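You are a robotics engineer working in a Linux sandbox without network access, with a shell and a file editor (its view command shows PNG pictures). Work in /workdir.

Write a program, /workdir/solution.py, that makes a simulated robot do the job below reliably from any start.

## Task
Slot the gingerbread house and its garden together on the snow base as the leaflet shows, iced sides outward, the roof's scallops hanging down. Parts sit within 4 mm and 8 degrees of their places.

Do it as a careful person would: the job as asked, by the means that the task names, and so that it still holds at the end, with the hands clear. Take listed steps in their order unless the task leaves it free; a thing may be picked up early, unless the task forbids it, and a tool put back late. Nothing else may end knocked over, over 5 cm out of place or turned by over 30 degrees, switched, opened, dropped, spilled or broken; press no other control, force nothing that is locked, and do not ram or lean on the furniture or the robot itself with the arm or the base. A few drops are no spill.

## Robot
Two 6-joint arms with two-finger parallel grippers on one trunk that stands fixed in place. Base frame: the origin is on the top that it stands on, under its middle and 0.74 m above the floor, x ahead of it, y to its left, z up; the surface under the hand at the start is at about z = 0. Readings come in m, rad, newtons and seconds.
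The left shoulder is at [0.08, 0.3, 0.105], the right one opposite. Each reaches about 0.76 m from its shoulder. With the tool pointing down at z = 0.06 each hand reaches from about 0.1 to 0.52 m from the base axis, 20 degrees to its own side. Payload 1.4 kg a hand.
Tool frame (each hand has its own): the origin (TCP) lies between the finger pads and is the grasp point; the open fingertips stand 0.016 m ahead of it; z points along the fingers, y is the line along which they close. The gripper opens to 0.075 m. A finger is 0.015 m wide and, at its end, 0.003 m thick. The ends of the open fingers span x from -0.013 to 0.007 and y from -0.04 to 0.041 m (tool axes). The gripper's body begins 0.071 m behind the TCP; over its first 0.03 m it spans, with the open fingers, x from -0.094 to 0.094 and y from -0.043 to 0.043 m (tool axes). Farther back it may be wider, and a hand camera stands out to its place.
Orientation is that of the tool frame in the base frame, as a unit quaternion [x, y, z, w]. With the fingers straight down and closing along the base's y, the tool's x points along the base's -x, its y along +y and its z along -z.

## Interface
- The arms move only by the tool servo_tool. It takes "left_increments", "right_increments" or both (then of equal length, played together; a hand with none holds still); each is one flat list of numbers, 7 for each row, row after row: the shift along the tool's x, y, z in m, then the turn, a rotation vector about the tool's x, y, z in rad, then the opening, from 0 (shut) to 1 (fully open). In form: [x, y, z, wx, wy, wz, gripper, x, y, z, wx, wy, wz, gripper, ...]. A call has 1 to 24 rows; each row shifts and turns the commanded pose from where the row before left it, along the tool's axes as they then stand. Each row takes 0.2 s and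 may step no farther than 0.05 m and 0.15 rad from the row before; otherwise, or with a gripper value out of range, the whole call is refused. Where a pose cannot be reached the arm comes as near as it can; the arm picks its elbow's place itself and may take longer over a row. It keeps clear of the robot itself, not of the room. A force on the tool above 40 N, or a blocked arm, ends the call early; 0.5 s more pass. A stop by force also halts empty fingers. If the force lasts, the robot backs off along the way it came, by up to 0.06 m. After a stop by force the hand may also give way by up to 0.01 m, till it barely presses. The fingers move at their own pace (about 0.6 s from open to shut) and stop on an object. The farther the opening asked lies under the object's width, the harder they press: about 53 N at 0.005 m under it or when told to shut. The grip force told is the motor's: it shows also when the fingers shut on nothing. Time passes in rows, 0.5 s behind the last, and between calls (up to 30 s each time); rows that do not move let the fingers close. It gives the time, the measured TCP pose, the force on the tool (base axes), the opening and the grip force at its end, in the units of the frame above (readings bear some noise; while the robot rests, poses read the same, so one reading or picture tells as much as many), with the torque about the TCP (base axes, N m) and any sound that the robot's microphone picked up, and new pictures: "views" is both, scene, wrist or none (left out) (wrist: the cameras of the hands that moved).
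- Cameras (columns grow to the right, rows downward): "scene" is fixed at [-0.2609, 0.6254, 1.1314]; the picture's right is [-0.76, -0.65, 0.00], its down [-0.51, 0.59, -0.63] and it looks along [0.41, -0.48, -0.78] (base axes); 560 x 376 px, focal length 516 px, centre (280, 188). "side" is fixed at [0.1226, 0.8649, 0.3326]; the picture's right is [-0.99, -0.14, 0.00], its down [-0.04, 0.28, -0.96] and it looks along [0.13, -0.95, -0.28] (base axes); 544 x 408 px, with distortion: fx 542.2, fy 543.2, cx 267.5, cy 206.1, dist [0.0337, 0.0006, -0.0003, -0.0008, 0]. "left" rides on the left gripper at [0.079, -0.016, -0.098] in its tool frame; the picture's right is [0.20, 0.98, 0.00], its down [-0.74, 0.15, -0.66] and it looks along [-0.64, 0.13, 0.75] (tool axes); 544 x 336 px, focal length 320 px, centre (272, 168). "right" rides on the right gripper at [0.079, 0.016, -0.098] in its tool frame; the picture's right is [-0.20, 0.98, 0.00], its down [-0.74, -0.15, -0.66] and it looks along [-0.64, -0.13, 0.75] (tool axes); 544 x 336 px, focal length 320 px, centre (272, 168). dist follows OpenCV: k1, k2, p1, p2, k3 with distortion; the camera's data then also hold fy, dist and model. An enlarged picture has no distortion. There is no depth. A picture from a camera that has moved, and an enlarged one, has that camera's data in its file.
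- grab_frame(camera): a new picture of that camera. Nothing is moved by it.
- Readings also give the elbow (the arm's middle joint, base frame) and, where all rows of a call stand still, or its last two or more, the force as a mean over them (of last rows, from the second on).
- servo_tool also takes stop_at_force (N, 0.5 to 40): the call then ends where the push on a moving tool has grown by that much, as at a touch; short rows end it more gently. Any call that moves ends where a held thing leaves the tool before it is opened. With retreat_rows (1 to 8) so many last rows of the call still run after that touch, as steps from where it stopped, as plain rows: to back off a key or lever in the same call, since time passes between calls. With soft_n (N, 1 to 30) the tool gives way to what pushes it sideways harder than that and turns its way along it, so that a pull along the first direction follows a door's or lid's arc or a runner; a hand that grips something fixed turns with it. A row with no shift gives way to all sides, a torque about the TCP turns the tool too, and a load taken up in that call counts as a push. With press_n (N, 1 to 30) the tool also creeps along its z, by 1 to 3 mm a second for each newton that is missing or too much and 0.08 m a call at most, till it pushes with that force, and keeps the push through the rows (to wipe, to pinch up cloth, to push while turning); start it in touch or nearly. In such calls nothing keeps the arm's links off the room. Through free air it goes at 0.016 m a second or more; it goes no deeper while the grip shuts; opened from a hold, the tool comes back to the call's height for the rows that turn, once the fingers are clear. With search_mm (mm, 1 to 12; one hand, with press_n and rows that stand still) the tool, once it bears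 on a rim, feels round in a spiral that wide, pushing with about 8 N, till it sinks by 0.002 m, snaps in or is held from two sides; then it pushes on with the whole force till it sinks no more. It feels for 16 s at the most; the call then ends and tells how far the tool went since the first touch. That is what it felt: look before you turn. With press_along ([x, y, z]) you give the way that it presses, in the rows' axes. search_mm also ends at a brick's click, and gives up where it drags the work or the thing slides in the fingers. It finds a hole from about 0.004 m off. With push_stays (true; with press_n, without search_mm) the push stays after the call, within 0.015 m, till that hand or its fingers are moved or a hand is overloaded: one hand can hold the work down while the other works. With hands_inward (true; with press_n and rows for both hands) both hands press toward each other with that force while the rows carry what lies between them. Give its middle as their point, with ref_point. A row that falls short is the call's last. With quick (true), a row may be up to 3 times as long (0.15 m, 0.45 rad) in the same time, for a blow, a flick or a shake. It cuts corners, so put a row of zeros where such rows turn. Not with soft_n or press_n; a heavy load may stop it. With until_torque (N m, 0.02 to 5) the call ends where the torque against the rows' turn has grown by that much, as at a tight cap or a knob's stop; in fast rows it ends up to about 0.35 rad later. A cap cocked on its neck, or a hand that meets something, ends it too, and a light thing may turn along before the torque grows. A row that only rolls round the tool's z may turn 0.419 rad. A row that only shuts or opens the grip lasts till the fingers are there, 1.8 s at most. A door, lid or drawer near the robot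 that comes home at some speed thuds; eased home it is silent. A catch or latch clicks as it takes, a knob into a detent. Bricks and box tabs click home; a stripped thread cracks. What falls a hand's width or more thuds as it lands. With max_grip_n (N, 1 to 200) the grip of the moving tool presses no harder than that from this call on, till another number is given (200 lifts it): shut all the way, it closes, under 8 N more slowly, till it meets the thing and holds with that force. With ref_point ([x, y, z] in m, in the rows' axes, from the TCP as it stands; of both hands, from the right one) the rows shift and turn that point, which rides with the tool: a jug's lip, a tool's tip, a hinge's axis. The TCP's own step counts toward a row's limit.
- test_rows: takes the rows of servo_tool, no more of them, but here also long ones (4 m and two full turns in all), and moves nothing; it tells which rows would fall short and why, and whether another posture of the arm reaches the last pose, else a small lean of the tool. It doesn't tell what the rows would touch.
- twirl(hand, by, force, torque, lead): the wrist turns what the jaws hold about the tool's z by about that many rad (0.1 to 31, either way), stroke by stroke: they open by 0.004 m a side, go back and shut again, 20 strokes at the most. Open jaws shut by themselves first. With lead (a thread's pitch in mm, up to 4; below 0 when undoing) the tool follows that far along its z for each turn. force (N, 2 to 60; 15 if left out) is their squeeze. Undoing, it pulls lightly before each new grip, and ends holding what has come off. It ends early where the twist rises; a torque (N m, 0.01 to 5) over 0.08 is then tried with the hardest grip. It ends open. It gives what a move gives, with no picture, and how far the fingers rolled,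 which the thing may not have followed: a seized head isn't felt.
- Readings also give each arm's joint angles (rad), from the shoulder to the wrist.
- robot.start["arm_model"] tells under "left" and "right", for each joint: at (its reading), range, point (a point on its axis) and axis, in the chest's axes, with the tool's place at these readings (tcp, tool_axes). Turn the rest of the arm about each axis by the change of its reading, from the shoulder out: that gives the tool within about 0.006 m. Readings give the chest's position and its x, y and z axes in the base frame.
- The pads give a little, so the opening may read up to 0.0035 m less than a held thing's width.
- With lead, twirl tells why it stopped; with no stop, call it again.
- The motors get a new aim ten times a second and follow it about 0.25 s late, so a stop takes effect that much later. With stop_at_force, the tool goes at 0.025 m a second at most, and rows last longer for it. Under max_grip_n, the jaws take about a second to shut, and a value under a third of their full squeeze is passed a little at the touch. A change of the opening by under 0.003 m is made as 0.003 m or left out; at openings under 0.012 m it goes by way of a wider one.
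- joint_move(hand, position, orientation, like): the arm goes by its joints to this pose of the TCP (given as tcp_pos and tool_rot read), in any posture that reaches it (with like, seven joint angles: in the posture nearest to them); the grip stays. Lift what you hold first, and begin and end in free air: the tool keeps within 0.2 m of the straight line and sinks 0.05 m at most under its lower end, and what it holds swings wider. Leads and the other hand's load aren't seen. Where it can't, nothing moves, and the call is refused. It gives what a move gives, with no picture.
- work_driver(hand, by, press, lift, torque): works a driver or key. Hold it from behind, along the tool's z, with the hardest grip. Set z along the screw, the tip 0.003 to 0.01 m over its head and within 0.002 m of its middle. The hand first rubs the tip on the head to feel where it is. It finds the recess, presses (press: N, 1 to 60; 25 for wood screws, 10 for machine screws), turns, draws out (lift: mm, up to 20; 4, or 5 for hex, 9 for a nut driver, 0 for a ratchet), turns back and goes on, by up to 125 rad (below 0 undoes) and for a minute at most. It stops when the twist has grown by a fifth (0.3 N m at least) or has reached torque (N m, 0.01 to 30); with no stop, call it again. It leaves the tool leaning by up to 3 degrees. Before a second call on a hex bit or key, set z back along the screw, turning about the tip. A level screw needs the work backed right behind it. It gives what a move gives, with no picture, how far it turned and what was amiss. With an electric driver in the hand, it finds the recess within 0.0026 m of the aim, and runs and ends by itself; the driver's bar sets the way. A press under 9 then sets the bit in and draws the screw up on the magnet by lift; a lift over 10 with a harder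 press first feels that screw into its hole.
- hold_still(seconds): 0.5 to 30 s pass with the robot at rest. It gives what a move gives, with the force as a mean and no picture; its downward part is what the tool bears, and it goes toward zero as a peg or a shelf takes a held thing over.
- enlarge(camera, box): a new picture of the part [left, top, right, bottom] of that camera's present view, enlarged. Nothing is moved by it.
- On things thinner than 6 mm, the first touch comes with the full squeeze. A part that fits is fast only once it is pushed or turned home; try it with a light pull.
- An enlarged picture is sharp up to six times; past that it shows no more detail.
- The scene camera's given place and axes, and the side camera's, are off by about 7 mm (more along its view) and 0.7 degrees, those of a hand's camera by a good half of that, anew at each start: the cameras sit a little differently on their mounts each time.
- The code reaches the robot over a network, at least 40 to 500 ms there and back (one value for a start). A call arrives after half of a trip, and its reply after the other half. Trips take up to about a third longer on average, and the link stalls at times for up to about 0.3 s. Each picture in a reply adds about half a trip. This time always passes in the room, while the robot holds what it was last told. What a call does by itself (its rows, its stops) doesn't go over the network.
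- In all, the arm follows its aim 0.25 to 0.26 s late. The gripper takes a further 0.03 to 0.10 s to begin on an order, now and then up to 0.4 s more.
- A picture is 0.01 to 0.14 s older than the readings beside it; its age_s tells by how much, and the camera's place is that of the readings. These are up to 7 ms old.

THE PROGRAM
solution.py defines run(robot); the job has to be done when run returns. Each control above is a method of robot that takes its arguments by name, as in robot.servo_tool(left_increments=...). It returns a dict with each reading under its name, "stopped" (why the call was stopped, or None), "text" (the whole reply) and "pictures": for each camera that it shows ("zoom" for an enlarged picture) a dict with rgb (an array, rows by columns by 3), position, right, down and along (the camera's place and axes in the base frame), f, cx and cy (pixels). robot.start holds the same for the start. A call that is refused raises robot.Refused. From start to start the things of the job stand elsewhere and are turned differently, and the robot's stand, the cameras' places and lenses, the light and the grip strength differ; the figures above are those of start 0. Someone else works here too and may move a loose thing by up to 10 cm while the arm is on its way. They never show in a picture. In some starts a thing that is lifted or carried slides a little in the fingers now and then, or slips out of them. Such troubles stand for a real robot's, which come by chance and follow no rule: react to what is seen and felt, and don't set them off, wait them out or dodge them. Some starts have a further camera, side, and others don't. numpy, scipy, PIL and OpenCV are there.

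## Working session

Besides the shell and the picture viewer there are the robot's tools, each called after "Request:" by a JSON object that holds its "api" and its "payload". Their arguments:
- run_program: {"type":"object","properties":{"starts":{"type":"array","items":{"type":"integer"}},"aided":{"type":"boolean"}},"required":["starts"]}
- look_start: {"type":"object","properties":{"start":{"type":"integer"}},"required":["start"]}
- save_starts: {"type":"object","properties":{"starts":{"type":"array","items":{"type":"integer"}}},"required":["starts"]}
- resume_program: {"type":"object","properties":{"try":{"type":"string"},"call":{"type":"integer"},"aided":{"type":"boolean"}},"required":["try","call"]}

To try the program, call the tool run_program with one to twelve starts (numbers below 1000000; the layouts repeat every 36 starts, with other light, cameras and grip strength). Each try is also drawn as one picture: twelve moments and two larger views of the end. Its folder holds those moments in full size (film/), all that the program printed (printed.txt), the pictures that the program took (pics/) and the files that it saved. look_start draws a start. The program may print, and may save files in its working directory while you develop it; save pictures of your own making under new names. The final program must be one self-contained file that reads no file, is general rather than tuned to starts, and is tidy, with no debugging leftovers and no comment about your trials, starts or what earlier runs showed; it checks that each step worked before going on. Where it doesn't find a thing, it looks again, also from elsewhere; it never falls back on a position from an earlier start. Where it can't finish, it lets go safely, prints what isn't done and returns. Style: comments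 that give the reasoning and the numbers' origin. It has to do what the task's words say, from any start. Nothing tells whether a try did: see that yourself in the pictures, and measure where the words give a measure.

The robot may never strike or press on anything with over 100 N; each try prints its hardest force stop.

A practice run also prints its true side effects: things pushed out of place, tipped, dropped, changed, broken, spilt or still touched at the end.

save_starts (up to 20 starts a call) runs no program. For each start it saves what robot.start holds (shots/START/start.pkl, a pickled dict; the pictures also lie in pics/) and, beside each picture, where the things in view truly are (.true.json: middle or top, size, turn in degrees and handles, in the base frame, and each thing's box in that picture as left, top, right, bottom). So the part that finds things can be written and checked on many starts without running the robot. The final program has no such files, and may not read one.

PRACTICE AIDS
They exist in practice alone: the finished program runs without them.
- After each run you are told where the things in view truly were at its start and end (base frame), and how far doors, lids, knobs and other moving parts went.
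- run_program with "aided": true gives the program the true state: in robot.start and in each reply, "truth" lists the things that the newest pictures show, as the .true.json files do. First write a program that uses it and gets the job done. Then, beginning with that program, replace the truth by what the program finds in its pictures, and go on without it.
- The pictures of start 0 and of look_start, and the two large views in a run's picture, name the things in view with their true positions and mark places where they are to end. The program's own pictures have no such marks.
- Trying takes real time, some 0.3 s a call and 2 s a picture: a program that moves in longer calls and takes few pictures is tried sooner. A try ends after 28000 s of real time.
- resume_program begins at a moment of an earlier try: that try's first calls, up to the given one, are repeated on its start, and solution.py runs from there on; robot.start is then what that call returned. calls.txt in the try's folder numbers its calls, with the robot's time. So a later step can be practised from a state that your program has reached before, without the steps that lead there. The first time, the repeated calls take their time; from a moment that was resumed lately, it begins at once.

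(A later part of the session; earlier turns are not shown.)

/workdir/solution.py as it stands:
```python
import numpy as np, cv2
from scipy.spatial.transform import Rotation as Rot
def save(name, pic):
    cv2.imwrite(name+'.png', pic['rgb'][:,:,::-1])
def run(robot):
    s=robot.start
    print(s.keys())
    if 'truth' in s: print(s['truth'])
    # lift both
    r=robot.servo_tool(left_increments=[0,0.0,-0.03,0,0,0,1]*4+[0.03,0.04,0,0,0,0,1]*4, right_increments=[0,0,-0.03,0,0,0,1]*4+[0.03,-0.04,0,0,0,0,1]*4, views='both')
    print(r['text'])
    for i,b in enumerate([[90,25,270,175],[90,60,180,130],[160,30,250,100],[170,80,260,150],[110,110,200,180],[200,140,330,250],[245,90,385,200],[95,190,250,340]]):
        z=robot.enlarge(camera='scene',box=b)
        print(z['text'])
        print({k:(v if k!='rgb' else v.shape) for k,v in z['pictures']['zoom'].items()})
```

```bash
cd /workdir; ls -R runs/003_start0 | head -60; head -c 3000 runs/003_start0/printed.txt; cat runs/003_start0/calls.txt | cut -c1-200
```

```text
runs/003_start0:
calls.txt
film
film.png
pics
printed.txt
solution.py

runs/003_start0/film:
00_0s.png
01_0s.png
02_0s.png
03_1s.png
04_1s.png
05_1s.png
06_1s.png
07_1s.png
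08_1s.png
09_3s.png
10_3s.png
11_3s.png

runs/003_start0/pics:
000_left.json
000_left.png
000_right.json
000_right.png
000_scene.json
000_scene.png
000_side.json
000_side.png
001_left.json
001_left.png
001_right.json
001_right.png
001_scene.json
001_scene.png
002_zoom.json
002_zoom.png
003_zoom.json
003_zoom.png
004_zoom.json
004_zoom.png
005_zoom.json
005_zoom.png
006_zoom.json
006_zoom.png
007_zoom.json
007_zoom.png
008_zoom.json
008_zoom.png
009_zoom.json
009_zoom.png
dict_keys(['stopped', 'text', 't', 'left_tcp_pos', 'left_tool_rot', 'left_wrist_force', 'left_wrist_torque', 'left_opening', 'left_finger_force', 'left_joint angles', 'left_elbow', 'right_tcp_pos', 'right_tool_rot', 'right_wrist_force', 'right_wrist_torque', 'right_opening', 'right_finger_force', 'right_joint angles', 'right_elbow', 'chest position', 'chest axes', 'truth', 'pictures', 'arm_model'])
[{'name': 'gingerbread side wall', 'centre': [0.24, 0.25, 0.047], 'size': [0.14, 0.007, 0.07], 'yaw': -90.0, 'tilt': 0, 'foot_top_z': [0.012, 0.082]}, {'name': 'gingerbread side wall', 'centre': [0.31, 0.25, 0.047], 'size': [0.14, 0.007, 0.07], 'yaw': -90.0, 'tilt': 0, 'foot_top_z': [0.012, 0.082]}, {'name': 'gingerbread door gable', 'centre': [0.4, -0.2, 0.071], 'size': [0.148, 0.007, 0.118], 'yaw': -90.0, 'tilt': 0, 'foot_top_z': [0.012, 0.13]}, {'name': 'gingerbread window gable', 'centre': [0.475, -0.2, 0.071], 'size': [0.148, 0.007, 0.118], 'yaw': -90.0, 'tilt': 0, 'foot_top_z': [0.012, 0.13]}, {'name': 'gingerbread roof panel', 'centre': [0.39, 0.25, 0.045], 'size': [0.15, 0.007, 0.066], 'yaw': -90.0, 'tilt': 0, 'foot_top_z': [0.012, 0.078]}, {'name': 'gingerbread roof panel', 'centre': [0.465, 0.25, 0.045], 'size': [0.15, 0.007, 0.066], 'yaw': -90.0, 'tilt': 0, 'foot_top_z': [0.012, 0.078]}, {'name': 'gingerbread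 ridge strip', 'centre': [0.3, 0.392, 0.026], 'size': [0.036, 0.15, 0.014], 'yaw': -90.0, 'tilt': 0, 'foot_top_z': [0.019, 0.033]}, {'name': 'gingerbread chimney', 'centre': [0.29, -0.421, 0.01], 'size': [0.02, 0.02, 0.036], 'yaw': -2.0, 'tilt': 90, 'foot_top_z': [0.0, 0.02]}, {'name': 'gumdrop', 'centre': [0.371, -0.233, 0.02], 'size': [0.018, 0.018, 0.021], 'yaw': -55.0, 'tilt': 0, 'foot_top_z': [0.009, 0.03]}, {'name': 'peppermint stick', 'centre': [0.385, -0.345, 0.042], 'size': [0.01, 0.01, 0.06], 'yaw': -90.0, 'tilt': 0, 'foot_top_z': [0.012, 0.072]}, {'name': 'gingerbread fence', 'centre': [0.24, -0.155, 0.03], 'size': [0.06, 0.007, 0.036], 'yaw': -90.0, 'tilt': 0, 'foot_top_z': [0.012, 0.048]}, {'name': 'gumdrop', 'centre': [0.486, -0.354, 0.02], 'size': [0.018, 0.018, 0.021], 'yaw': -74.0, 'tilt': 0, 'foot_top_z': [0.009, 0.03]}, {'name': 'peppermint stick', 'centre': [0.455, -0.345, 0.042], 'size': [0.01, 0.01, 0.06], 'yaw': -90.0, 'tilt': 0, 'foot_top_z': [0.012, 0.072]}, {'name': 'gingerbread fence', 'centre': [0.24, -0.245, 0.03], 'size': [0.06, 0.007, 0.036], 'yaw': -90.0, 'tilt': 0, 'foot_top_z': [0.012, 0.048]}, {'name': 'gingerbread fir tree', 'centre': [0.32, -0.155, 0.05], 'size': [0.054, 0.007, 0.076], 'yaw': -90.0, 'tilt': 0, 'foot_top_z': [0.012, 0.088]}, {'name': 'gingerbread man', 'centre': [0.32, -0.24, 0.047], 'size': [0.05, 0.007, 0.069], 'yaw': -90.0, 'tilt': 0, 'foot_top_z': [0.012, 0.081]}]
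t: 0.8
left_tcp_pos: [0.4025, 0.2932, 0.14]
left_tool_rot: [-0.001, 1.0, -0.006, 0.014]
left_wrist_force: [-2.4, -0.1, -1.3]
left_wrist_torque: [-0.03, -0.07, 0.0]
left_opening: 0.0751
left_finger_force: 0.1
left_joint an1 0.8 s servo_tool
2 1.2 s enlarge
3 1.5 s enlarge
4 1.7 s enlarge
5 2.0 s enlarge
6 2.2 s enlarge
7 2.5 s enlarge
8 2.8 s enlarge
9 3.0 s enlarge
```

View /workdir/runs/003_start0/film.png

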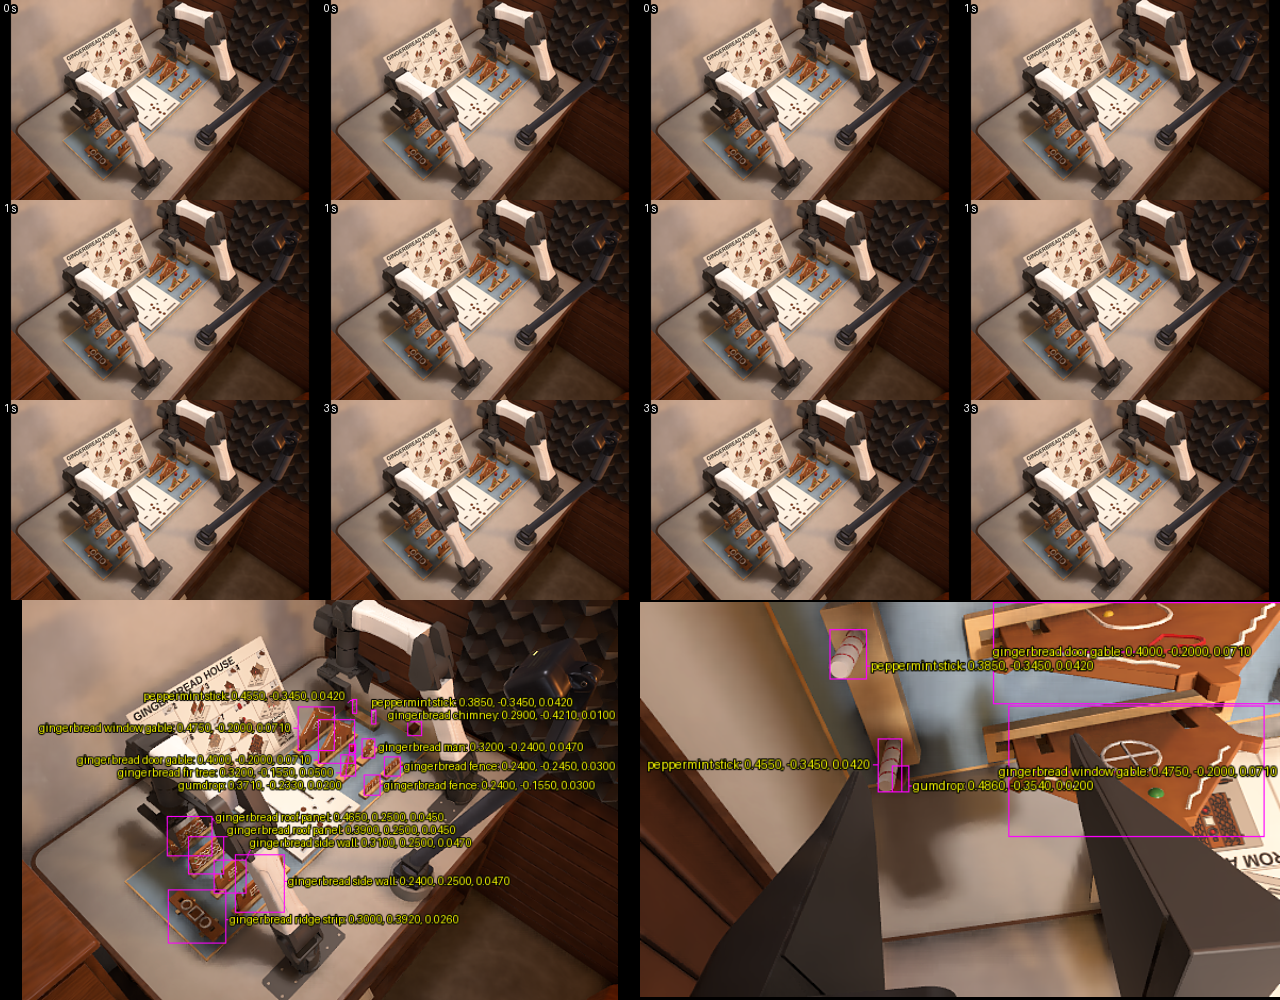

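```bash
cd /workdir; sed -n 3,30p runs/003_start0/printed.txt | cut -c1-600; python3 - <<'E'
import cv2,numpy as np
ims=[cv2.imread(f'runs/003_start0/pics/00{i}_zoom.png') for i in range(2,10)]
cv2.imwrite('/tmp/a.png',np.vstack([np.hstack(ims[0:2]),np.hstack(ims[2:4])]))
cv2.imwrite('/tmp/b.png',np.vstack([np.hstack(ims[4:6]),np.hstack(ims[6:8])]))
E
```

```text
t: 0.8
left_tcp_pos: [0.4025, 0.2932, 0.14]
left_tool_rot: [-0.001, 1.0, -0.006, 0.014]
left_wrist_force: [-2.4, -0.1, -1.3]
left_wrist_torque: [-0.03, -0.07, 0.0]
left_opening: 0.0751
left_finger_force: 0.1
left_joint angles: [0.012, 0.431, 0.0, 1.236, 1.447, 1.559, 0.014]
left_elbow: [0.19, 0.298, 0.3451]
right_tcp_pos: [0.4069, -0.293, 0.1507]
right_tool_rot: [0.001, 1.0, 0.007, 0.022]
right_wrist_force: [-3.4, -0.6, -2.1]
right_wrist_torque: [0.03, -0.15, 0.0]
right_opening: 0.0751
right_finger_force: 0.0
right_joint angles: [0.012, 0.442, 0.0, 1.175, 1.482, 1.557, 0.014]
right_elbow: [0.1931, -0.2979, 0.3442]
right hand out of reach, approached as far as the arm can: row 1 (row 1: joint 4 at its end (1 is at the shoulder); short by 0.005 m and 0.0 rad)
left joints allow a turn about the tool's z of: [2.094, -2.094]
right joints allow a turn about the tool's z of: [2.094, -2.094]
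chest position: [0.0, 0.0001, 0.1049]
chest axes: [[1.0, 0.0, 0.0], [0.0, 1.0, 0.0], [0.0, 0.0, 1.0]]
2.51 times; it has an f, cx and cy of its own
{'position': array([-0.2609,  0.6254,  1.1314]), 'right': array([-0.7562, -0.6543,  0.    ]), 'down': array([-0.5085,  0.5877, -0.6293]), 'along': array([ 0.4117, -0.4759, -0.7772]), 'f': 1294.8, 'cx': 530.7, 'cy': 408.6, 'age_s': 0.046, 'rgb': (376, 560, 3)}
5.37 times; it has an f, cx and cy of its own
{'position': array([-0.2609,  0.6254,  1.1314]), 'right': array([-0.7562, -0.6543,  0.    ]), 'down': array([-0.5085,  0.5877, -0.6293]), 'along': array([ 0.4117, -0.4759, -0.7772]), 'f': 2774.5, 'cx': 1058.9, 'cy': 687.5, 'age_s': 0.019, 'rgb': (376, 560, 3)}
5.37 times; it has an f, cx and cy of its own
{'position': array([-0.2609,  0.6254,  1.1314]), 'right': array([-0.7562, -0.6543,  0.    ]), 'down': array([-0.5085,  0.5877, -0.6293]), 'along': array([ 0.4117, -0.4759, -0.7772]), 'f': 2774.5, 'cx': 682.9, 'cy': 848.7, 'age_s': 0.035, 'rgb': (376, 560, 3)}
```

View /tmp/a.png

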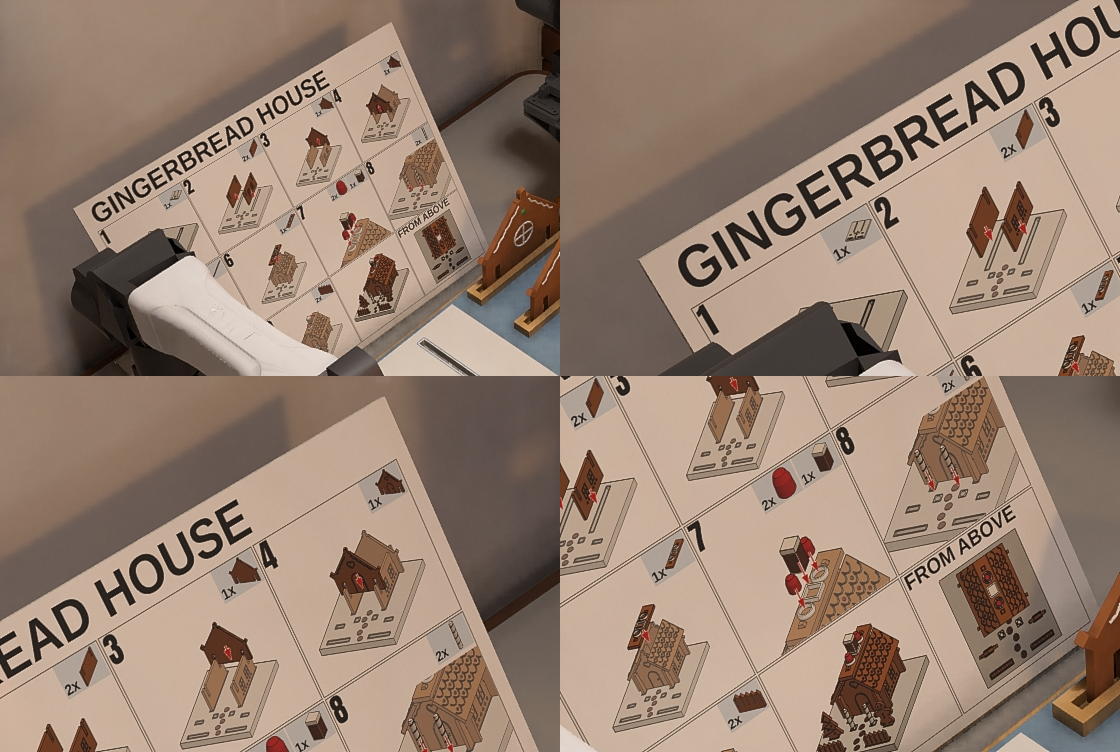

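View /tmp/b.png

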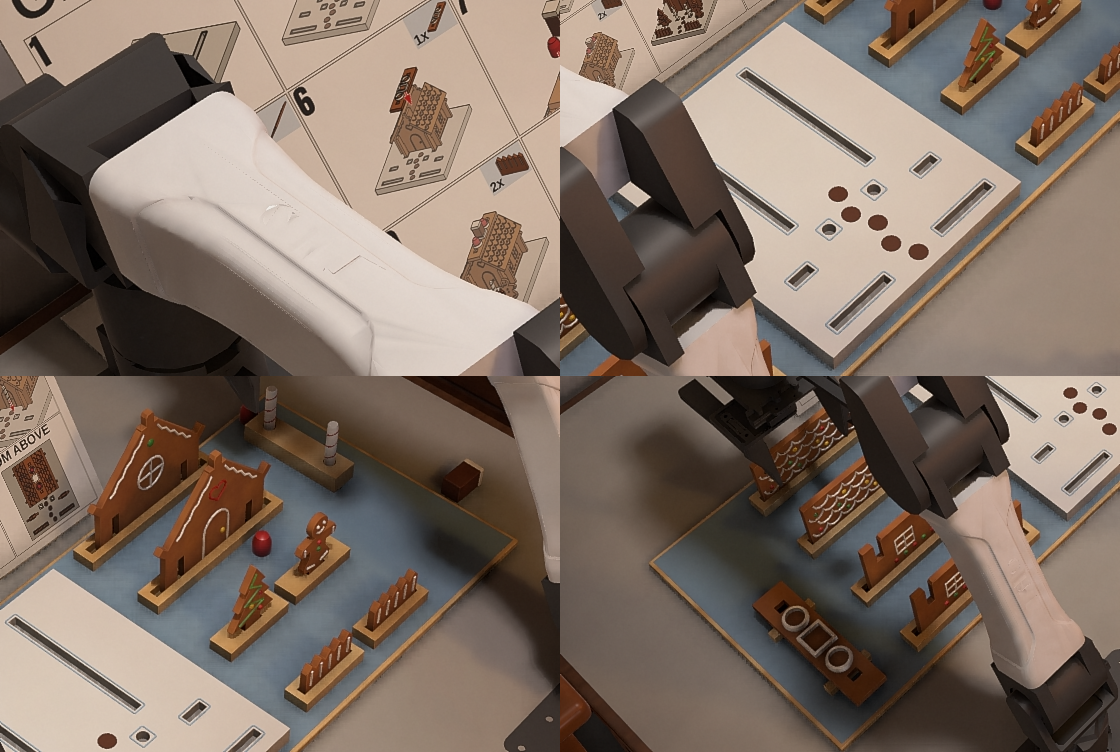

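```bash
mkdir -p /workdir/dev && cd /workdir/dev && cat > kin0.py <<'E'
import numpy as np, pickle, glob
from scipy.spatial.transform import Rotation as Rot
np.set_printoptions(precision=4,suppress=True,linewidth=200)
def fk(m,q,chest):
    T=np.eye(4)
    for i in range(7):
        a=np.array(m['axis'][i],float)
        if np.linalg.norm(a)<.5: continue
        a/=np.linalg.norm(a)
        R=Rot.from_rotvec(a*(q[i]-m['at'][i])).as_matrix(); p=np.array(m['point'][i])
        E=np.eye(4);E[:3,:3]=R;E[:3,3]=p-R@p
        T=T@E
    M=np.eye(4);M[:3,:3]=np.array(m['tool_axes']).T;M[:3,3]=m['tcp']
    T=T@M; T[:3,3]+=chest
    return T
def home(m,q):
    T=np.eye(4); out=[]
    for i in range(7):
        a=np.array(m['axis'][i],float)
        if np.linalg.norm(a)<.5: continue
        a/=np.linalg.norm(a);p=np.array(m['point'][i])
        out.append((T[:3,:3]@p+T[:3,3],T[:3,:3]@a))
        R=Rot.from_rotvec(a*(q[i]-m['at'][i])).as_matrix()
        E=np.eye(4);E[:3,:3]=R;E[:3,3]=p-R@p
        T=T@E
    return out
for s in [0,2,3,5,16]:
    st=pickle.load(open(f'../shots/{s}/start.pkl','rb'))
    print(s,st['chest position'])
    for h in ['left','right']:
        m=st['arm_model'][h]
        q=[0,0,0,np.pi/2,np.pi/2,np.pi/2,0]
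        print(h,[ (list(np.round(p,4)),list(np.round(a,3))) for p,a in home(m,q)].__repr__().replace('np.float64',''))
        if s==0: print(fk(m,q,np.zeros(3)))
        print(st[h+'_tcp_pos'], st['pictures'][h]['f'])
    print({k:(v['position'],v['f']) for k,v in st['pictures'].items()})
E
python3 kin0.py
```

```text
0 [0.0, 0.0001, 0.1049]
left [([(0.06), (0.3), (-0.0409)], [(0.0), (0.0), (-1.0)]), ([(0.08), (0.3), (0.0)], [(0.0), (1.0), (0.0)]), ([(0.08), (0.2999), (0.264)], [(0.0), (1.0), (-0.0)]), ([(0.325), (0.2999), (0.324)], [(0.0), (1.0), (0.0)]), ([(0.3646), (0.3), (0.25)], [(1.0), (-0.0), (0.0)]), ([(0.325), (0.2999), (0.2147)], [(0.0), (0.0), (1.0)])]
[[-1.      0.0001 -0.      0.2811]
 [ 0.0001  1.     -0.      0.3   ]
 [ 0.     -0.     -1.      0.0837]
 [ 0.      0.      0.      1.    ]]
[0.3979, 0.2942, 0.1128] 320.5
right [([(0.06), (-0.3), (-0.0409)], [(0.0), (0.0), (1.0)]), ([(0.08), (-0.3), (-0.0)], [(0.0), (1.0), (0.0)]), ([(0.08), (-0.3), (0.264)], [(0.0), (1.0), (0.0)]), ([(0.325), (-0.3), (0.324)], [(0.0), (1.0), (-0.0)]), ([(0.3645), (-0.3001), (0.25)], [(-1.0), (0.0), (0.0)]), ([(0.325), (-0.3001), (0.2147)], [(0.0), (-0.0), (-1.0)])]
[[-1.      0.0001  0.      0.281 ]
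 [ 0.0001  1.     -0.0001 -0.3   ]
 [ 0.     -0.     -1.      0.0837]
 [ 0.      0.      0.      1.    ]]
[0.3982, -0.2939, 0.125] 320.5
{'scene': (array([-0.2609,  0.6254,  1.1314]), 516.5), 'right': (array([ 0.3213, -0.2792,  0.2237]), 320.5), 'left': (array([0.3188, 0.2791, 0.2105]), 320.5), 'side': (array([0.1226, 0.8649, 0.3326]), 542.2)}
2 [0.0001, 0.0001, 0.105]
left [([(0.06), (0.3), (-0.0409)], [(0.0), (0.0), (-1.0)]), ([(0.08), (0.3), (0.0)], [(0.0), (1.0), (0.0)]), ([(0.08), (0.2999), (0.264)], [(0.0), (1.0), (-0.0)]), ([(0.325), (0.3), (0.324)], [(0.0), (1.0), (-0.0)]), ([(0.3645), (0.3), (0.25)], [(1.0), (-0.0), (-0.0)]), ([(0.325), (0.3), (0.2147)], [(0.0), (0.0), (1.0)])]
[0.3971, 0.2938, 0.1168] 320.5
right [([(0.06), (-0.3), (-0.0409)], [(0.0), (0.0), (1.0)]), ([(0.08), (-0.3), (0.0)], [(0.0), (1.0), (0.0)]), ([(0.0799), (-0.2999), (0.264)], [(0.0), (1.0), (-0.0)]), ([(0.3249), (-0.3), (0.3241)], [(0.0), (1.0), (-0.0)]), ([(0.3645), (-0.3), (0.25)], [(-1.0), (0.0), (-0.0)]), ([(0.325), (-0.3), (0.2148)], [(0.0), (0.0), (-1.0)])]
[0.3979, -0.2938, 0.1245] 320.5
{'scene': (array([-0.1956,  0.7864,  0.9533]), 516.5), 'right': (array([ 0.3203, -0.2792,  0.2234]), 320.5), 'left': (array([0.3189, 0.2791, 0.2148]), 320.5), 'side': (array([0.2381, 0.7476, 0.4569]), 518.5)}
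3 [-0.0001, 0.0001, 0.1049]
left [([(0.06), (0.3), (-0.0409)], [(0.0), (0.0), (-1.0)]), ([(0.08), (0.2999), (-0.0)], [(0.0), (1.0), (0.0)]), ([(0.08), (0.3), (0.264)], [(0.0), (1.0), (-0.0)]), ([(0.325), (0.2999), (0.3241)], [(0.0), (1.0), (-0.0)]), ([(0.3645), (0.3), (0.25)], [(1.0), (-0.0), (0.0)]), ([(0.325), (0.3), (0.2148)], [(0.0), (-0.0), (1.0)])]
[0.3979, 0.2937, 0.1157] 320.5
right [([(0.06), (-0.3), (-0.0409)], [(0.0), (0.0), (1.0)]), ([(0.08), (-0.3), (0.0)], [(0.0), (1.0), (0.0)]), ([(0.08), (-0.3), (0.2641)], [(0.0), (1.0), (0.0)]), ([(0.3249), (-0.2999), (0.3241)], [(0.0), (1.0), (0.0)]), ([(0.3644), (-0.3), (0.25)], [(-1.0), (0.0), (-0.0)]), ([(0.3249), (-0.2999), (0.2148)], [(0.0), (0.0), (-1.0)])]
[0.3987, -0.294, 0.1241] 320.5
{'scene': (array([-0.0817,  0.0097,  0.6305]), 286.3), 'right': (array([ 0.3213, -0.279 ,  0.2233]), 320.5), 'left': (array([0.3187, 0.2785, 0.2133]), 320.5), 'side': (array([0.1619, 0.9172, 0.3551]), 536.1)}
5 [-0.0001, -0.0, 0.1051]
left [([(0.06), (0.3), (-0.0409)], [(0.0), (0.0), (-1.0)]), ([(0.08), (0.3), (0.0)], [(-0.0), (1.0), (0.0)]), ([(0.0799), (0.2999), (0.2641)], [(-0.0), (1.0), (-0.0)]), ([(0.3249), (0.3), (0.324)], [(-0.0), (1.0), (-0.0)]), ([(0.3645), (0.3001), (0.2501)], [(1.0), (0.0), (0.0)]), ([(0.3249), (0.3), (0.2147)], [(-0.0), (0.0), (1.0)])]
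[0.398, 0.2941, 0.1267] 320.5
right [([(0.06), (-0.3), (-0.0409)], [(0.0), (0.0), (1.0)]), ([(0.08), (-0.3), (-0.0)], [(-0.0), (1.0), (0.0)]), ([(0.08), (-0.3), (0.264)], [(-0.0), (1.0), (-0.0)]), ([(0.325), (-0.3), (0.324)], [(-0.0), (1.0), (-0.0)]), ([(0.3645), (-0.3), (0.25)], [(-1.0), (-0.0), (0.0)]), ([(0.325), (-0.3), (0.2147)], [(-0.0), (-0.0), (-1.0)])]
[0.3981, -0.2954, 0.1276] 320.5
{'scene': (array([-0.3088,  0.8245,  1.5159]), 516.5), 'right': (array([ 0.3208, -0.2818,  0.2272]), 320.5), 'left': (array([0.3202, 0.2792, 0.2244]), 320.5), 'side': (array([0.2934, 0.9048, 0.3611]), 547.3)}
16 [0.0001, 0.0002, 0.105]
left [([(0.06), (0.3), (-0.0409)], [(0.0), (0.0), (-1.0)]), ([(0.08), (0.3), (0.0)], [(0.0), (1.0), (0.0)]), ([(0.08), (0.3), (0.264)], [(0.0), (1.0), (-0.0)]), ([(0.325), (0.3), (0.324)], [(0.0), (1.0), (-0.0)]), ([(0.3645), (0.3), (0.25)], [(1.0), (-0.0), (-0.0)]), ([(0.325), (0.3), (0.2147)], [(-0.0), (0.0), (1.0)])]
[0.3971, 0.294, 0.122] 320.5
right [([(0.06), (-0.3), (-0.0409)], [(0.0), (0.0), (1.0)]), ([(0.08), (-0.3), (0.0)], [(0.0), (1.0), (0.0)]), ([(0.08), (-0.3), (0.264)], [(0.0), (1.0), (-0.0)]), ([(0.325), (-0.3), (0.324)], [(0.0), (1.0), (-0.0)]), ([(0.3645), (-0.3), (0.25)], [(-1.0), (0.0), (0.0)]), ([(0.3249), (-0.3), (0.2147)], [(-0.0), (0.0), (-1.0)])]
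[0.397, -0.2944, 0.126] 320.5
{'scene': (array([0.3637, 0.6371, 0.9274]), 390.5), 'right': (array([ 0.3187, -0.2797,  0.2248]), 320.5), 'left': (array([0.3192, 0.2794, 0.2197]), 320.5), 'side': (array([0.0715, 0.012 , 1.1216]), 547.3)}
```

Request:
{"api": "save_starts", "payload": {"starts": [36,37,38,45]}}

```text
shots/36: start.pkl, pics/000_scene.true.json, pics/000_right.true.json, pics/000_left.true.json, pics/000_side.true.json
shots/37: start.pkl, pics/000_scene.true.json, pics/000_right.true.json, pics/000_left.true.json, pics/000_side.true.json
shots/38: start.pkl, pics/000_scene.true.json, pics/000_right.true.json, pics/000_left.true.json, pics/000_side.true.json
shots/45: start.pkl, pics/000_scene.true.json, pics/000_right.true.json, pics/000_left.true.json, pics/000_side.true.json
```

```bash
cd /workdir; python3 - <<'E'
import cv2,numpy as np,pickle,os
ims=[];sd=[]
for s in [1,2,3,4,5,6,7,8,10,11,12,13,14,15,16,17,18,19,36,37,38,45]:
    st=pickle.load(open(f'shots/{s}/start.pkl','rb'))
    p=st['pictures']
    print(s,{k:(list(np.round(v['position'],2)),v['f'],v['rgb'].shape[:2], 'dist' in v) for k,v in p.items() if k in('scene','side')}.__repr__().replace('np.float64',''))
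    im=cv2.resize(p['scene']['rgb'][:,:,::-1],(420,282)); cv2.putText(im,str(s),(5,20),0,.7,(0,255,255),2); ims.append(im)
cv2.imwrite('/tmp/a.png',np.vstack([np.hstack(ims[i*4:i*4+4]) for i in range(5)]))
E
```

```text
1 {'scene': ([(-0.12), (0.61), (0.75)], 408.1, (376, 560), False), 'side': ([(-0.13), (0.2), (1.36)], 547.3, (408, 544), True)}
2 {'scene': ([(-0.2), (0.79), (0.95)], 516.5, (376, 560), False), 'side': ([(0.24), (0.75), (0.46)], 518.5, (408, 544), True)}
3 {'scene': ([(-0.08), (0.01), (0.63)], 286.3, (376, 560), False), 'side': ([(0.16), (0.92), (0.36)], 536.1, (408, 544), True)}
4 {'scene': ([(-0.17), (0.66), (0.66)], 441.6, (376, 560), False), 'side': ([(0.05), (-0.06), (1.05)], 528.3, (408, 544), True)}
5 {'scene': ([(-0.31), (0.82), (1.52)], 516.5, (376, 560), False), 'side': ([(0.29), (0.9), (0.36)], 547.3, (408, 544), True)}
6 {'scene': ([(-0.14), (0.69), (0.64)], 437.1, (376, 560), False), 'side': ([(-0.0), (0.21), (1.02)], 399.2, (408, 544), True)}
7 {'scene': ([(-0.12), (0.65), (0.71)], 420.4, (376, 560), False), 'side': ([(0.05), (0.02), (1.06)], 488.6, (408, 544), True)}
8 {'scene': ([(0.31), (0.68), (0.79)], 384.2, (376, 560), False), 'side': ([(-0.04), (0.12), (1.03)], 398.6, (408, 544), True)}
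10 {'scene': ([(0.35), (0.59), (0.86)], 375.3, (376, 560), False), 'side': ([(-0.02), (0.15), (1.03)], 421.7, (408, 544), True)}
11 {'scene': ([(-0.09), (-0.01), (0.62)], 275.2, (376, 560), False), 'side': ([(0.12), (0.87), (0.45)], 547.3, (408, 544), True)}
12 {'scene': ([(-0.46), (0.78), (1.5)], 516.5, (376, 560), False), 'side': ([(0.24), (0.88), (0.52)], 483.1, (408, 544), True)}
13 {'scene': ([(-0.22), (0.66), (0.61)], 454.1, (376, 560), False), 'side': ([(-0.06), (-0.1), (1.01)], 514.4, (408, 544), True)}
14 {'scene': ([(-0.19), (0.91), (0.97)], 516.5, (376, 560), False), 'side': ([(-0.07), (0.14), (1.05)], 419.9, (408, 544), True)}
15 {'scene': ([(-0.28), (0.54), (0.73)], 466.2, (376, 560), False), 'side': ([(0.03), (0.17), (1.08)], 392.2, (408, 544), True)}
16 {'scene': ([(0.36), (0.64), (0.93)], 390.5, (376, 560), False), 'side': ([(0.07), (0.01), (1.12)], 547.3, (408, 544), True)}
17 {'scene': ([(-0.45), (0.71), (1.0)], 516.5, (376, 560), False), 'side': ([(-0.05), (0.1), (1.04)], 492.4, (408, 544), True)}
18 {'scene': ([(0.01), (0.18), (1.07)], 378.2, (376, 560), False), 'side': ([(0.29), (0.89), (0.44)], 527.3, (408, 544), True)}
19 {'scene': ([(0.45), (0.77), (1.21)], 513.9, (376, 560), False), 'side': ([(0.09), (-0.12), (1.04)], 433.2, (408, 544), True)}
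36 {'scene': ([(0.23), (0.88), (1.06)], 516.5, (376, 560), False), 'side': ([(0.14), (0.86), (0.38)], 519.4, (408, 544), True)}
37 {'scene': ([(-0.28), (0.6), (0.63)], 466.2, (376, 560), False), 'side': ([(0.0), (0.19), (1.03)], 386.4, (408, 544), True)}
38 {'scene': ([(-0.23), (0.46), (0.71)], 516.5, (376, 560), False), 'side': ([(-0.66), (1.15), (0.8)], 547.3, (408, 544), True)}
45 {'scene': ([(-0.45), (0.96), (1.33)], 516.5, (376, 560), False), 'side': ([(-0.33), (0.65), (0.33)], 547.3, (408, 544), True)}
```

View /tmp/a.png

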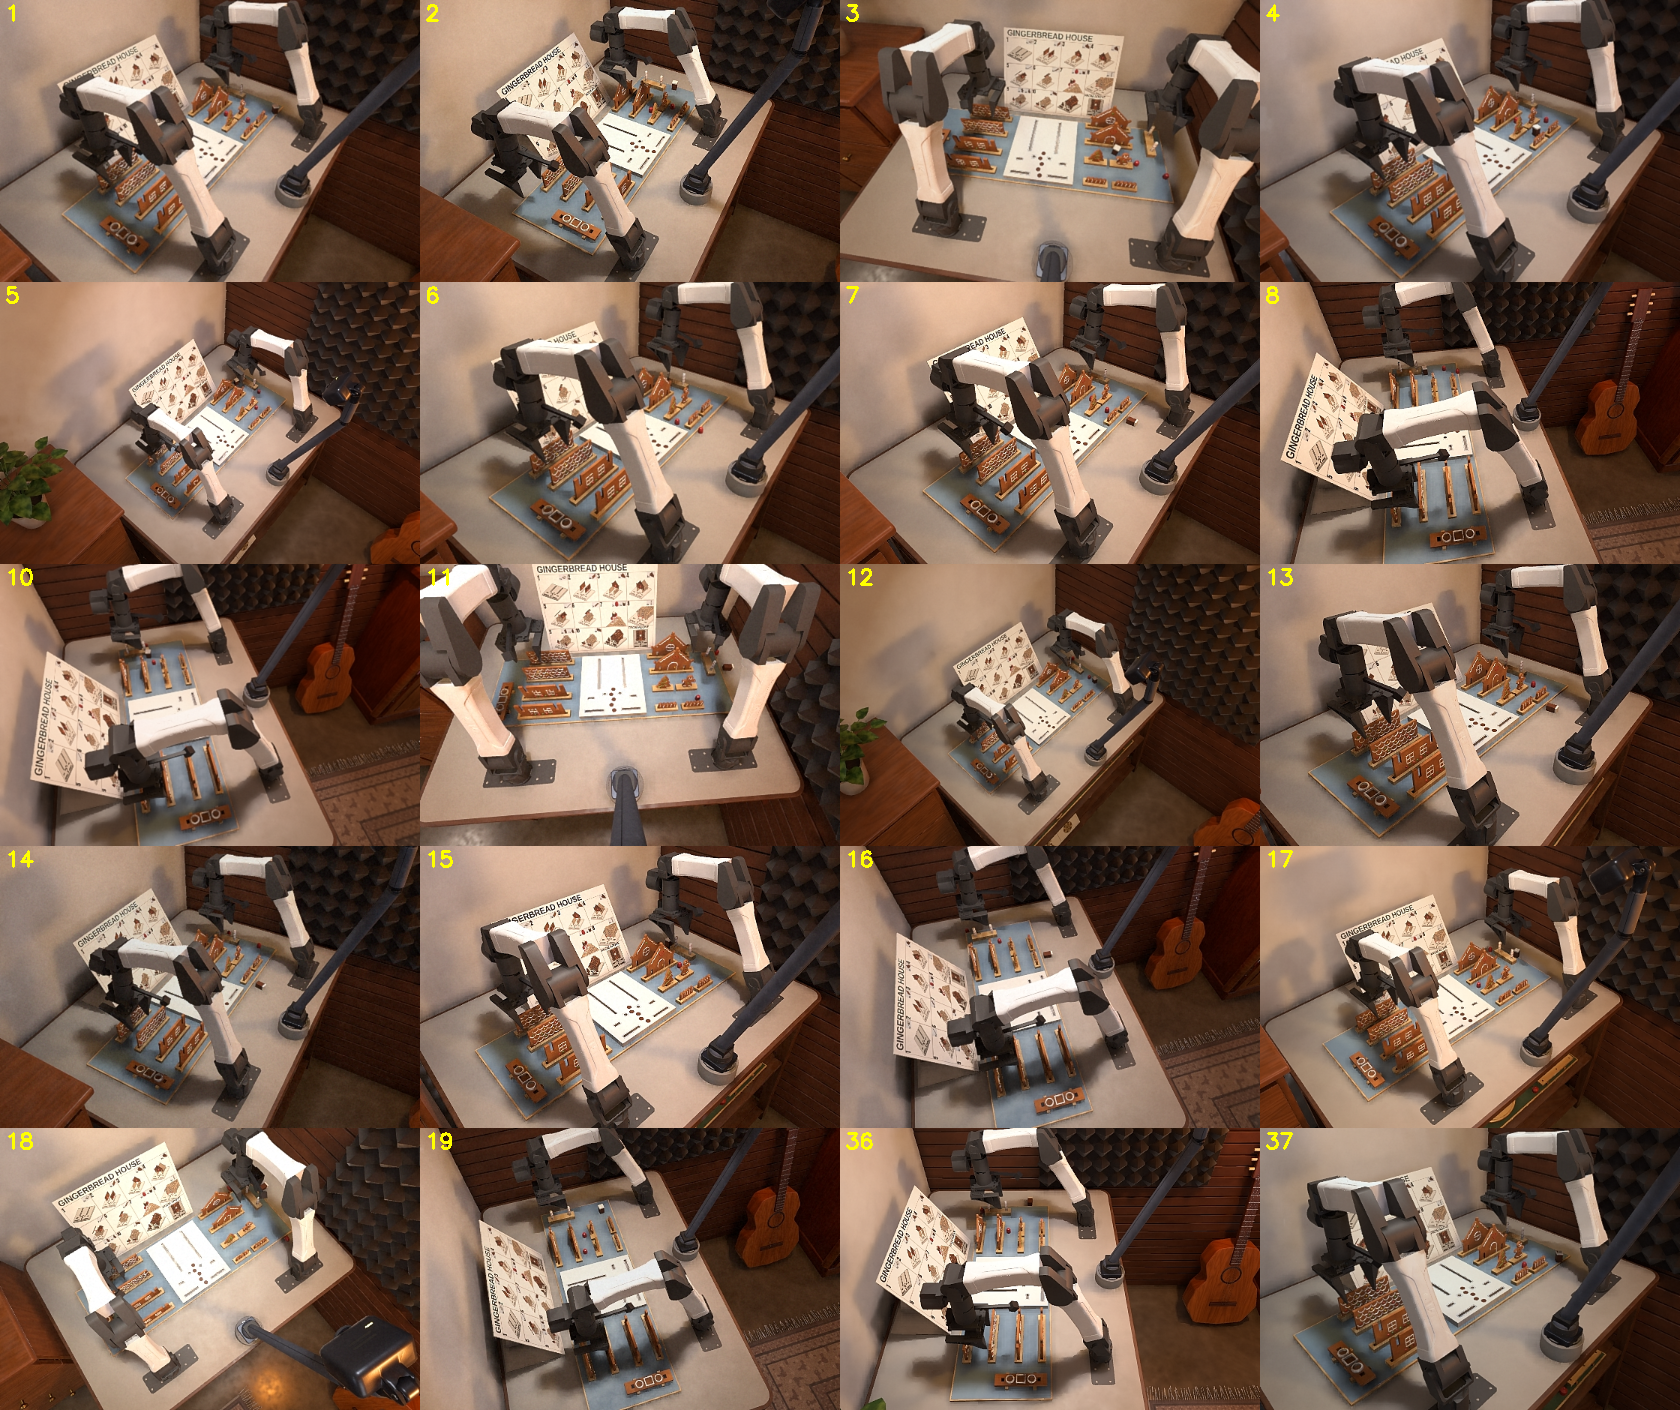

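```bash
cd /workdir/dev && cat > kin.py <<'E'
import numpy as np
import cv2
from scipy.spatial.transform import Rotation as Rot

def rot(v):
    return cv2.Rodrigues(np.asarray(v, float))[0]
def rotvec(R):
    return Rot.from_matrix(R).as_rotvec()
def pose(R=None, p=(0, 0, 0)):
    T = np.eye(4)
    if R is not None:
        T[:3, :3] = R
    T[:3, 3] = p
    return T
def inv(T):
    return pose(T[:3, :3].T, -T[:3, :3].T @ T[:3, 3])
def rx(a): return rot((a, 0, 0))
def ry(a): return rot((0, a, 0))
def rz(a): return rot((0, 0, a))
DOWN = np.diag([-1.0, 1.0, -1.0])
SIDE = {'left': 1.0, 'right': -1.0}
LO = np.array([-2.583, -1.536, 0.035, -1.536, 0.035, -2.059])
HI = np.array([3.019, 2.059, 3.054, 1.536, 3.107, 2.059])
UPPER, FORE = 0.264, np.hypot(0.245, 0.06)
FORE_A = np.arctan2(0.06, 0.245)
def fk(hand, q, links=False):
    s = SIDE[hand]
    T1 = pose(rz(-s * q[0]), (0.06, 0.3 * s, 0.105))
    T2 = T1 @ pose(ry(q[1]), (0.02, 0, 0))
    T3 = T2 @ pose(ry(q[2] - np.pi / 2), (0, 0, UPPER))
    T4 = T3 @ pose(ry(q[3] - np.pi / 2), (0.245, 0, 0.06))
    T5 = T4 @ pose(rx(s * (q[4] - np.pi / 2)), (0, 0, -0.074))
    T6 = T5 @ pose(rz(s * q[5]))
    T = T6 @ pose(DOWN, (-0.044, 0, -0.1663))
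    return (T1, T2, T3, T4, T5, T6, T) if links else T
def ik(hand, T):
    s = SIDE[hand]
    R6 = T[:3, :3] @ DOWN
    w = T[:3, 3] - R6 @ (-0.044, 0, -0.1663) - (0.06, 0.3 * s, 0.105)
    az = np.arctan2(w[1], w[0])
    M = rz(-az) @ R6
    a = np.arctan2(M[0, 2], M[2, 2]); b = np.arcsin(np.clip(-M[1, 2], -1, 1)); c = np.arctan2(M[1, 0], M[1, 1])
    u = np.hypot(w[0], w[1]) - 0.02 + 0.074 * np.sin(a)
    v = w[2] + 0.074 * np.cos(a)
    d = np.hypot(u, v)
    k = (d * d + UPPER ** 2 - FORE ** 2) / (2 * d * UPPER)
    if abs(k) > 1:
        return None
    q2 = np.arctan2(u, v) - np.arccos(k)
    f = np.arctan2(v - UPPER * np.cos(q2), u - UPPER * np.sin(q2))
    q3 = FORE_A - f + np.pi / 2 - q2
    return np.array([-s * az, q2, q3, a + np.pi - q2 - q3, np.pi / 2 + s * b, s * c])
def margin(hand, T):
    q = ik(hand, T)
    return -1.0 if q is None else float(min((q - LO).min(), (HI - q).min()))
E
cat > t.py <<'E'
from kin import *
import pickle
np.set_printoptions(precision=4,suppress=True,linewidth=200)
st=pickle.load(open('../shots/0/start.pkl','rb'))
import kin0
for h in ['left','right']:
    m=st['arm_model'][h]
    for i in range(3):
        q=np.array([.3,.4,1.3,1.2,1.5,0])+np.random.randn(6)*.3
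        T=fk(h,q); T0=kin0.fk(m,np.insert(q,2,0),np.array([0,0,.105]))
        print(np.abs(T-T0).max(), np.abs(ik(h,T)-q).max())
# max height for tool tilt / yaw at given xy
for (x,y) in [(0.4,0.0),(0.3,0),(0.4,0.25),(0.47,0.25),(.24,.25)]:
  for yaw in [0,-45,-90,45,90]:
    row=[]
    for tilt in [0,10,20,30,45]:
        az=np.arctan2(y-0.3,x-0.06)
        R=rz(az)@ry(-np.radians(tilt))@rz(-az)@rz(np.radians(yaw))@DOWN
        zs=[z for z in np.arange(0,0.45,0.005) if margin('left',pose(R,(x,y,z)))>0.02]
        row.append((round(min(zs),3),round(max(zs),3)) if zs else None)
    print(x,y,yaw,repr(row).replace('np.float64',''))
E
python3 t.py | tail -31
```

```text
8.730323699884801e-05 2.220446049250313e-16
9.169627122451729e-05 1.6653345369377348e-16
8.95015538174837e-05 2.220446049250313e-16
0.00010382311057066662 2.220446049250313e-16
7.952744536660061e-05 2.220446049250313e-16
0.00010339911565365734 2.220446049250313e-16
0.4 0.0 0 [((0.0), (0.055)), ((0.0), (0.135)), ((0.0), (0.2)), ((0.0), (0.26)), ((0.0), (0.34))]
0.4 0.0 -45 [((0.0), (0.04)), ((0.0), (0.12)), ((0.0), (0.185)), ((0.0), (0.245)), ((0.0), (0.325))]
0.4 0.0 -90 [((0.0), (0.06)), ((0.0), (0.135)), ((0.0), (0.205)), ((0.0), (0.26)), ((0.0), (0.34))]
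0.4 0.0 45 [((0.0), (0.09)), ((0.0), (0.165)), ((0.0), (0.23)), ((0.0), (0.29)), ((0.0), (0.37))]
0.4 0.0 90 [None, None, None, None, None]
0.3 0 0 [((0.0), (0.13)), ((0.0), (0.185)), ((0.0), (0.245)), ((0.0), (0.295)), ((0.0), (0.375))]
0.3 0 -45 [((0.0), (0.12)), ((0.0), (0.175)), ((0.0), (0.23)), ((0.0), (0.285)), ((0.0), (0.36))]
0.3 0 -90 [((0.0), (0.125)), ((0.0), (0.185)), ((0.0), (0.24)), ((0.0), (0.29)), ((0.0), (0.37))]
0.3 0 45 [((0.0), (0.145)), ((0.0), (0.205)), ((0.0), (0.26)), ((0.0), (0.32)), ((0.0), (0.4))]
0.3 0 90 [None, None, None, None, None]
0.4 0.25 0 [((0.0), (0.145)), ((0.0), (0.195)), ((0.0), (0.245)), ((0.0), (0.295)), ((0.0), (0.37))]
0.4 0.25 -45 [((0.0), (0.15)), ((0.0), (0.2)), ((0.0), (0.25)), ((0.0), (0.3)), ((0.0), (0.375))]
0.4 0.25 -90 [((0.0), (0.16)), ((0.0), (0.21)), ((0.0), (0.265)), ((0.0), (0.315)), ((0.0), (0.4))]
0.4 0.25 45 [((0.0), (0.15)), ((0.0), (0.205)), ((0.0), (0.255)), ((0.0), (0.305)), ((0.0), (0.385))]
0.4 0.25 90 [((0.0), (0.165)), ((0.0), (0.215)), ((0.0), (0.27)), ((0.0), (0.325)), ((0.0), (0.405))]
0.47 0.25 0 [((0.0), (0.095)), ((0.0), (0.16)), ((0.0), (0.215)), ((0.0), (0.27)), ((0.0), (0.35))]
0.47 0.25 -45 [((0.0), (0.1)), ((0.0), (0.165)), ((0.0), (0.225)), ((0.0), (0.28)), ((0.0), (0.36))]
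0.47 0.25 -90 [((0.0), (0.125)), ((0.0), (0.185)), ((0.0), (0.245)), ((0.0), (0.305)), ((0.0), (0.385))]
0.47 0.25 45 [((0.0), (0.11)), ((0.0), (0.17)), ((0.0), (0.23)), ((0.0), (0.285)), ((0.0), (0.365))]
0.47 0.25 90 [((0.0), (0.13)), ((0.0), (0.195)), ((0.0), (0.255)), ((0.0), (0.31)), ((0.0), (0.395))]
0.24 0.25 0 [((0.0), (0.17)), ((0.0), (0.2)), ((0.0), (0.24)), ((0.0), (0.28)), ((0.0), (0.35))]
0.24 0.25 -45 [((0.0), (0.17)), ((0.0), (0.2)), ((0.0), (0.24)), ((0.0), (0.28)), ((0.0), (0.345))]
0.24 0.25 -90 [((0.0), (0.165)), ((0.0), (0.2)), ((0.0), (0.235)), ((0.0), (0.275)), ((0.015), (0.345))]
0.24 0.25 45 [((0.0), (0.165)), ((0.0), (0.2)), ((0.0), (0.235)), ((0.0), (0.275)), ((0.005), (0.345))]
0.24 0.25 90 [((0.0), (0.16)), ((0.0), (0.19)), ((0.0), (0.23)), ((0.0), (0.275)), ((0.03), (0.345))]
```

```bash
cd /workdir/dev && cat > x1.py <<'E'
np.set_printoptions(precision=4,suppress=True,linewidth=200)
def read(r,h):
    q=np.delete(np.array(r[h+'_joint angles']),2)
    return pose(Rot.from_quat(r[h+'_tool_rot']).as_matrix(), r[h+'_tcp_pos']), q
class A:
    def __init__(s,robot,h):
        s.robot=robot;s.h=h
        s.cmd,_=read(robot.start,h); s.g=1.0
    def rows(s,T,step=0.03,turn=0.1):
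        d=T[:3,3]-s.cmd[:3,3]; w=rotvec(T[:3,:3]@s.cmd[:3,:3].T)
        n=max(1,int(np.ceil(max(np.linalg.norm(d)/step,np.linalg.norm(w)/turn))))
        out=[];P=s.cmd
        for i in range(1,n+1):
            Q=pose(rot(w*i/n)@s.cmd[:3,:3],s.cmd[:3,3]+d*i/n)
            if margin(s.h,Q)<0: print('unreachable',i,n,ik(s.h,Q))
            D=inv(P)@Q; out.append(list(D[:3,3])+list(rotvec(D[:3,:3]))+[s.g]);P=Q
        s.cmd=T
        return out
    def go(s,T,views='none',step=0.03,turn=0.1,quiet=False,**kw):
        rows=s.rows(T,step,turn)
        while rows:
            r=s.robot.servo_tool(**{s.h+'_increments':[float(x) for row in rows[:24] for x in row]},views=views if len(rows)<=24 else 'none',**kw)
            rows=rows[24:]
        M,q=read(r,s.h)
        if not quiet: print(s.h,r['t'],'err mm',(M[:3,3]-T[:3,3])*1e3,'deg',np.degrees(rotvec(M[:3,:3]@T[:3,:3].T)),'dq',(q-ik(s.h,T))*1e3,'F',r[s.h+'_wrist_force'],r['stopped'])
        s.last=r
        return r
def tl(h,p,yaw=0,tilt=0):
    az=np.arctan2(p[1]-0.3*SIDE[h],p[0]-0.06)
    return pose(rz(az)@ry(-np.radians(tilt))@rz(-az)@rz(np.radians(yaw))@DOWN,p)
E
cat > x2.py <<'E'
def run(robot):
    L=A(robot,'left');R=A(robot,'right')
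    L.cmd=pose(DOWN,(0.4,0.295,0.13));R.cmd=pose(DOWN,(0.4,-0.295,0.13))
    for i in range(3): L.go(L.cmd)
    print(L.last['text'])
    L.go(tl('left',(0.33,0.40,0.25),20,30))
    R.go(tl('right',(0.33,-0.40,0.25),-20,30))
    for i in range(3): L.go(L.cmd)
    T=L.cmd.copy()
    for ax in range(3):
        for k in [1,2,3,4,5,6,4,2,0,-2,-4,0]:
            Q=T.copy();Q[ax,3]+=k*0.001
            L.go(Q)
        print()
    r=robot.grab_frame(camera='scene')
    for j in range(3):
        for i in range(3):
            x=155+i*54;y=0+j*40
            robot.enlarge(camera='scene',box=[x,y,x+66,y+44])
E
cat kin.py x1.py x2.py > ../solution.py
```

```text
(no output)
```

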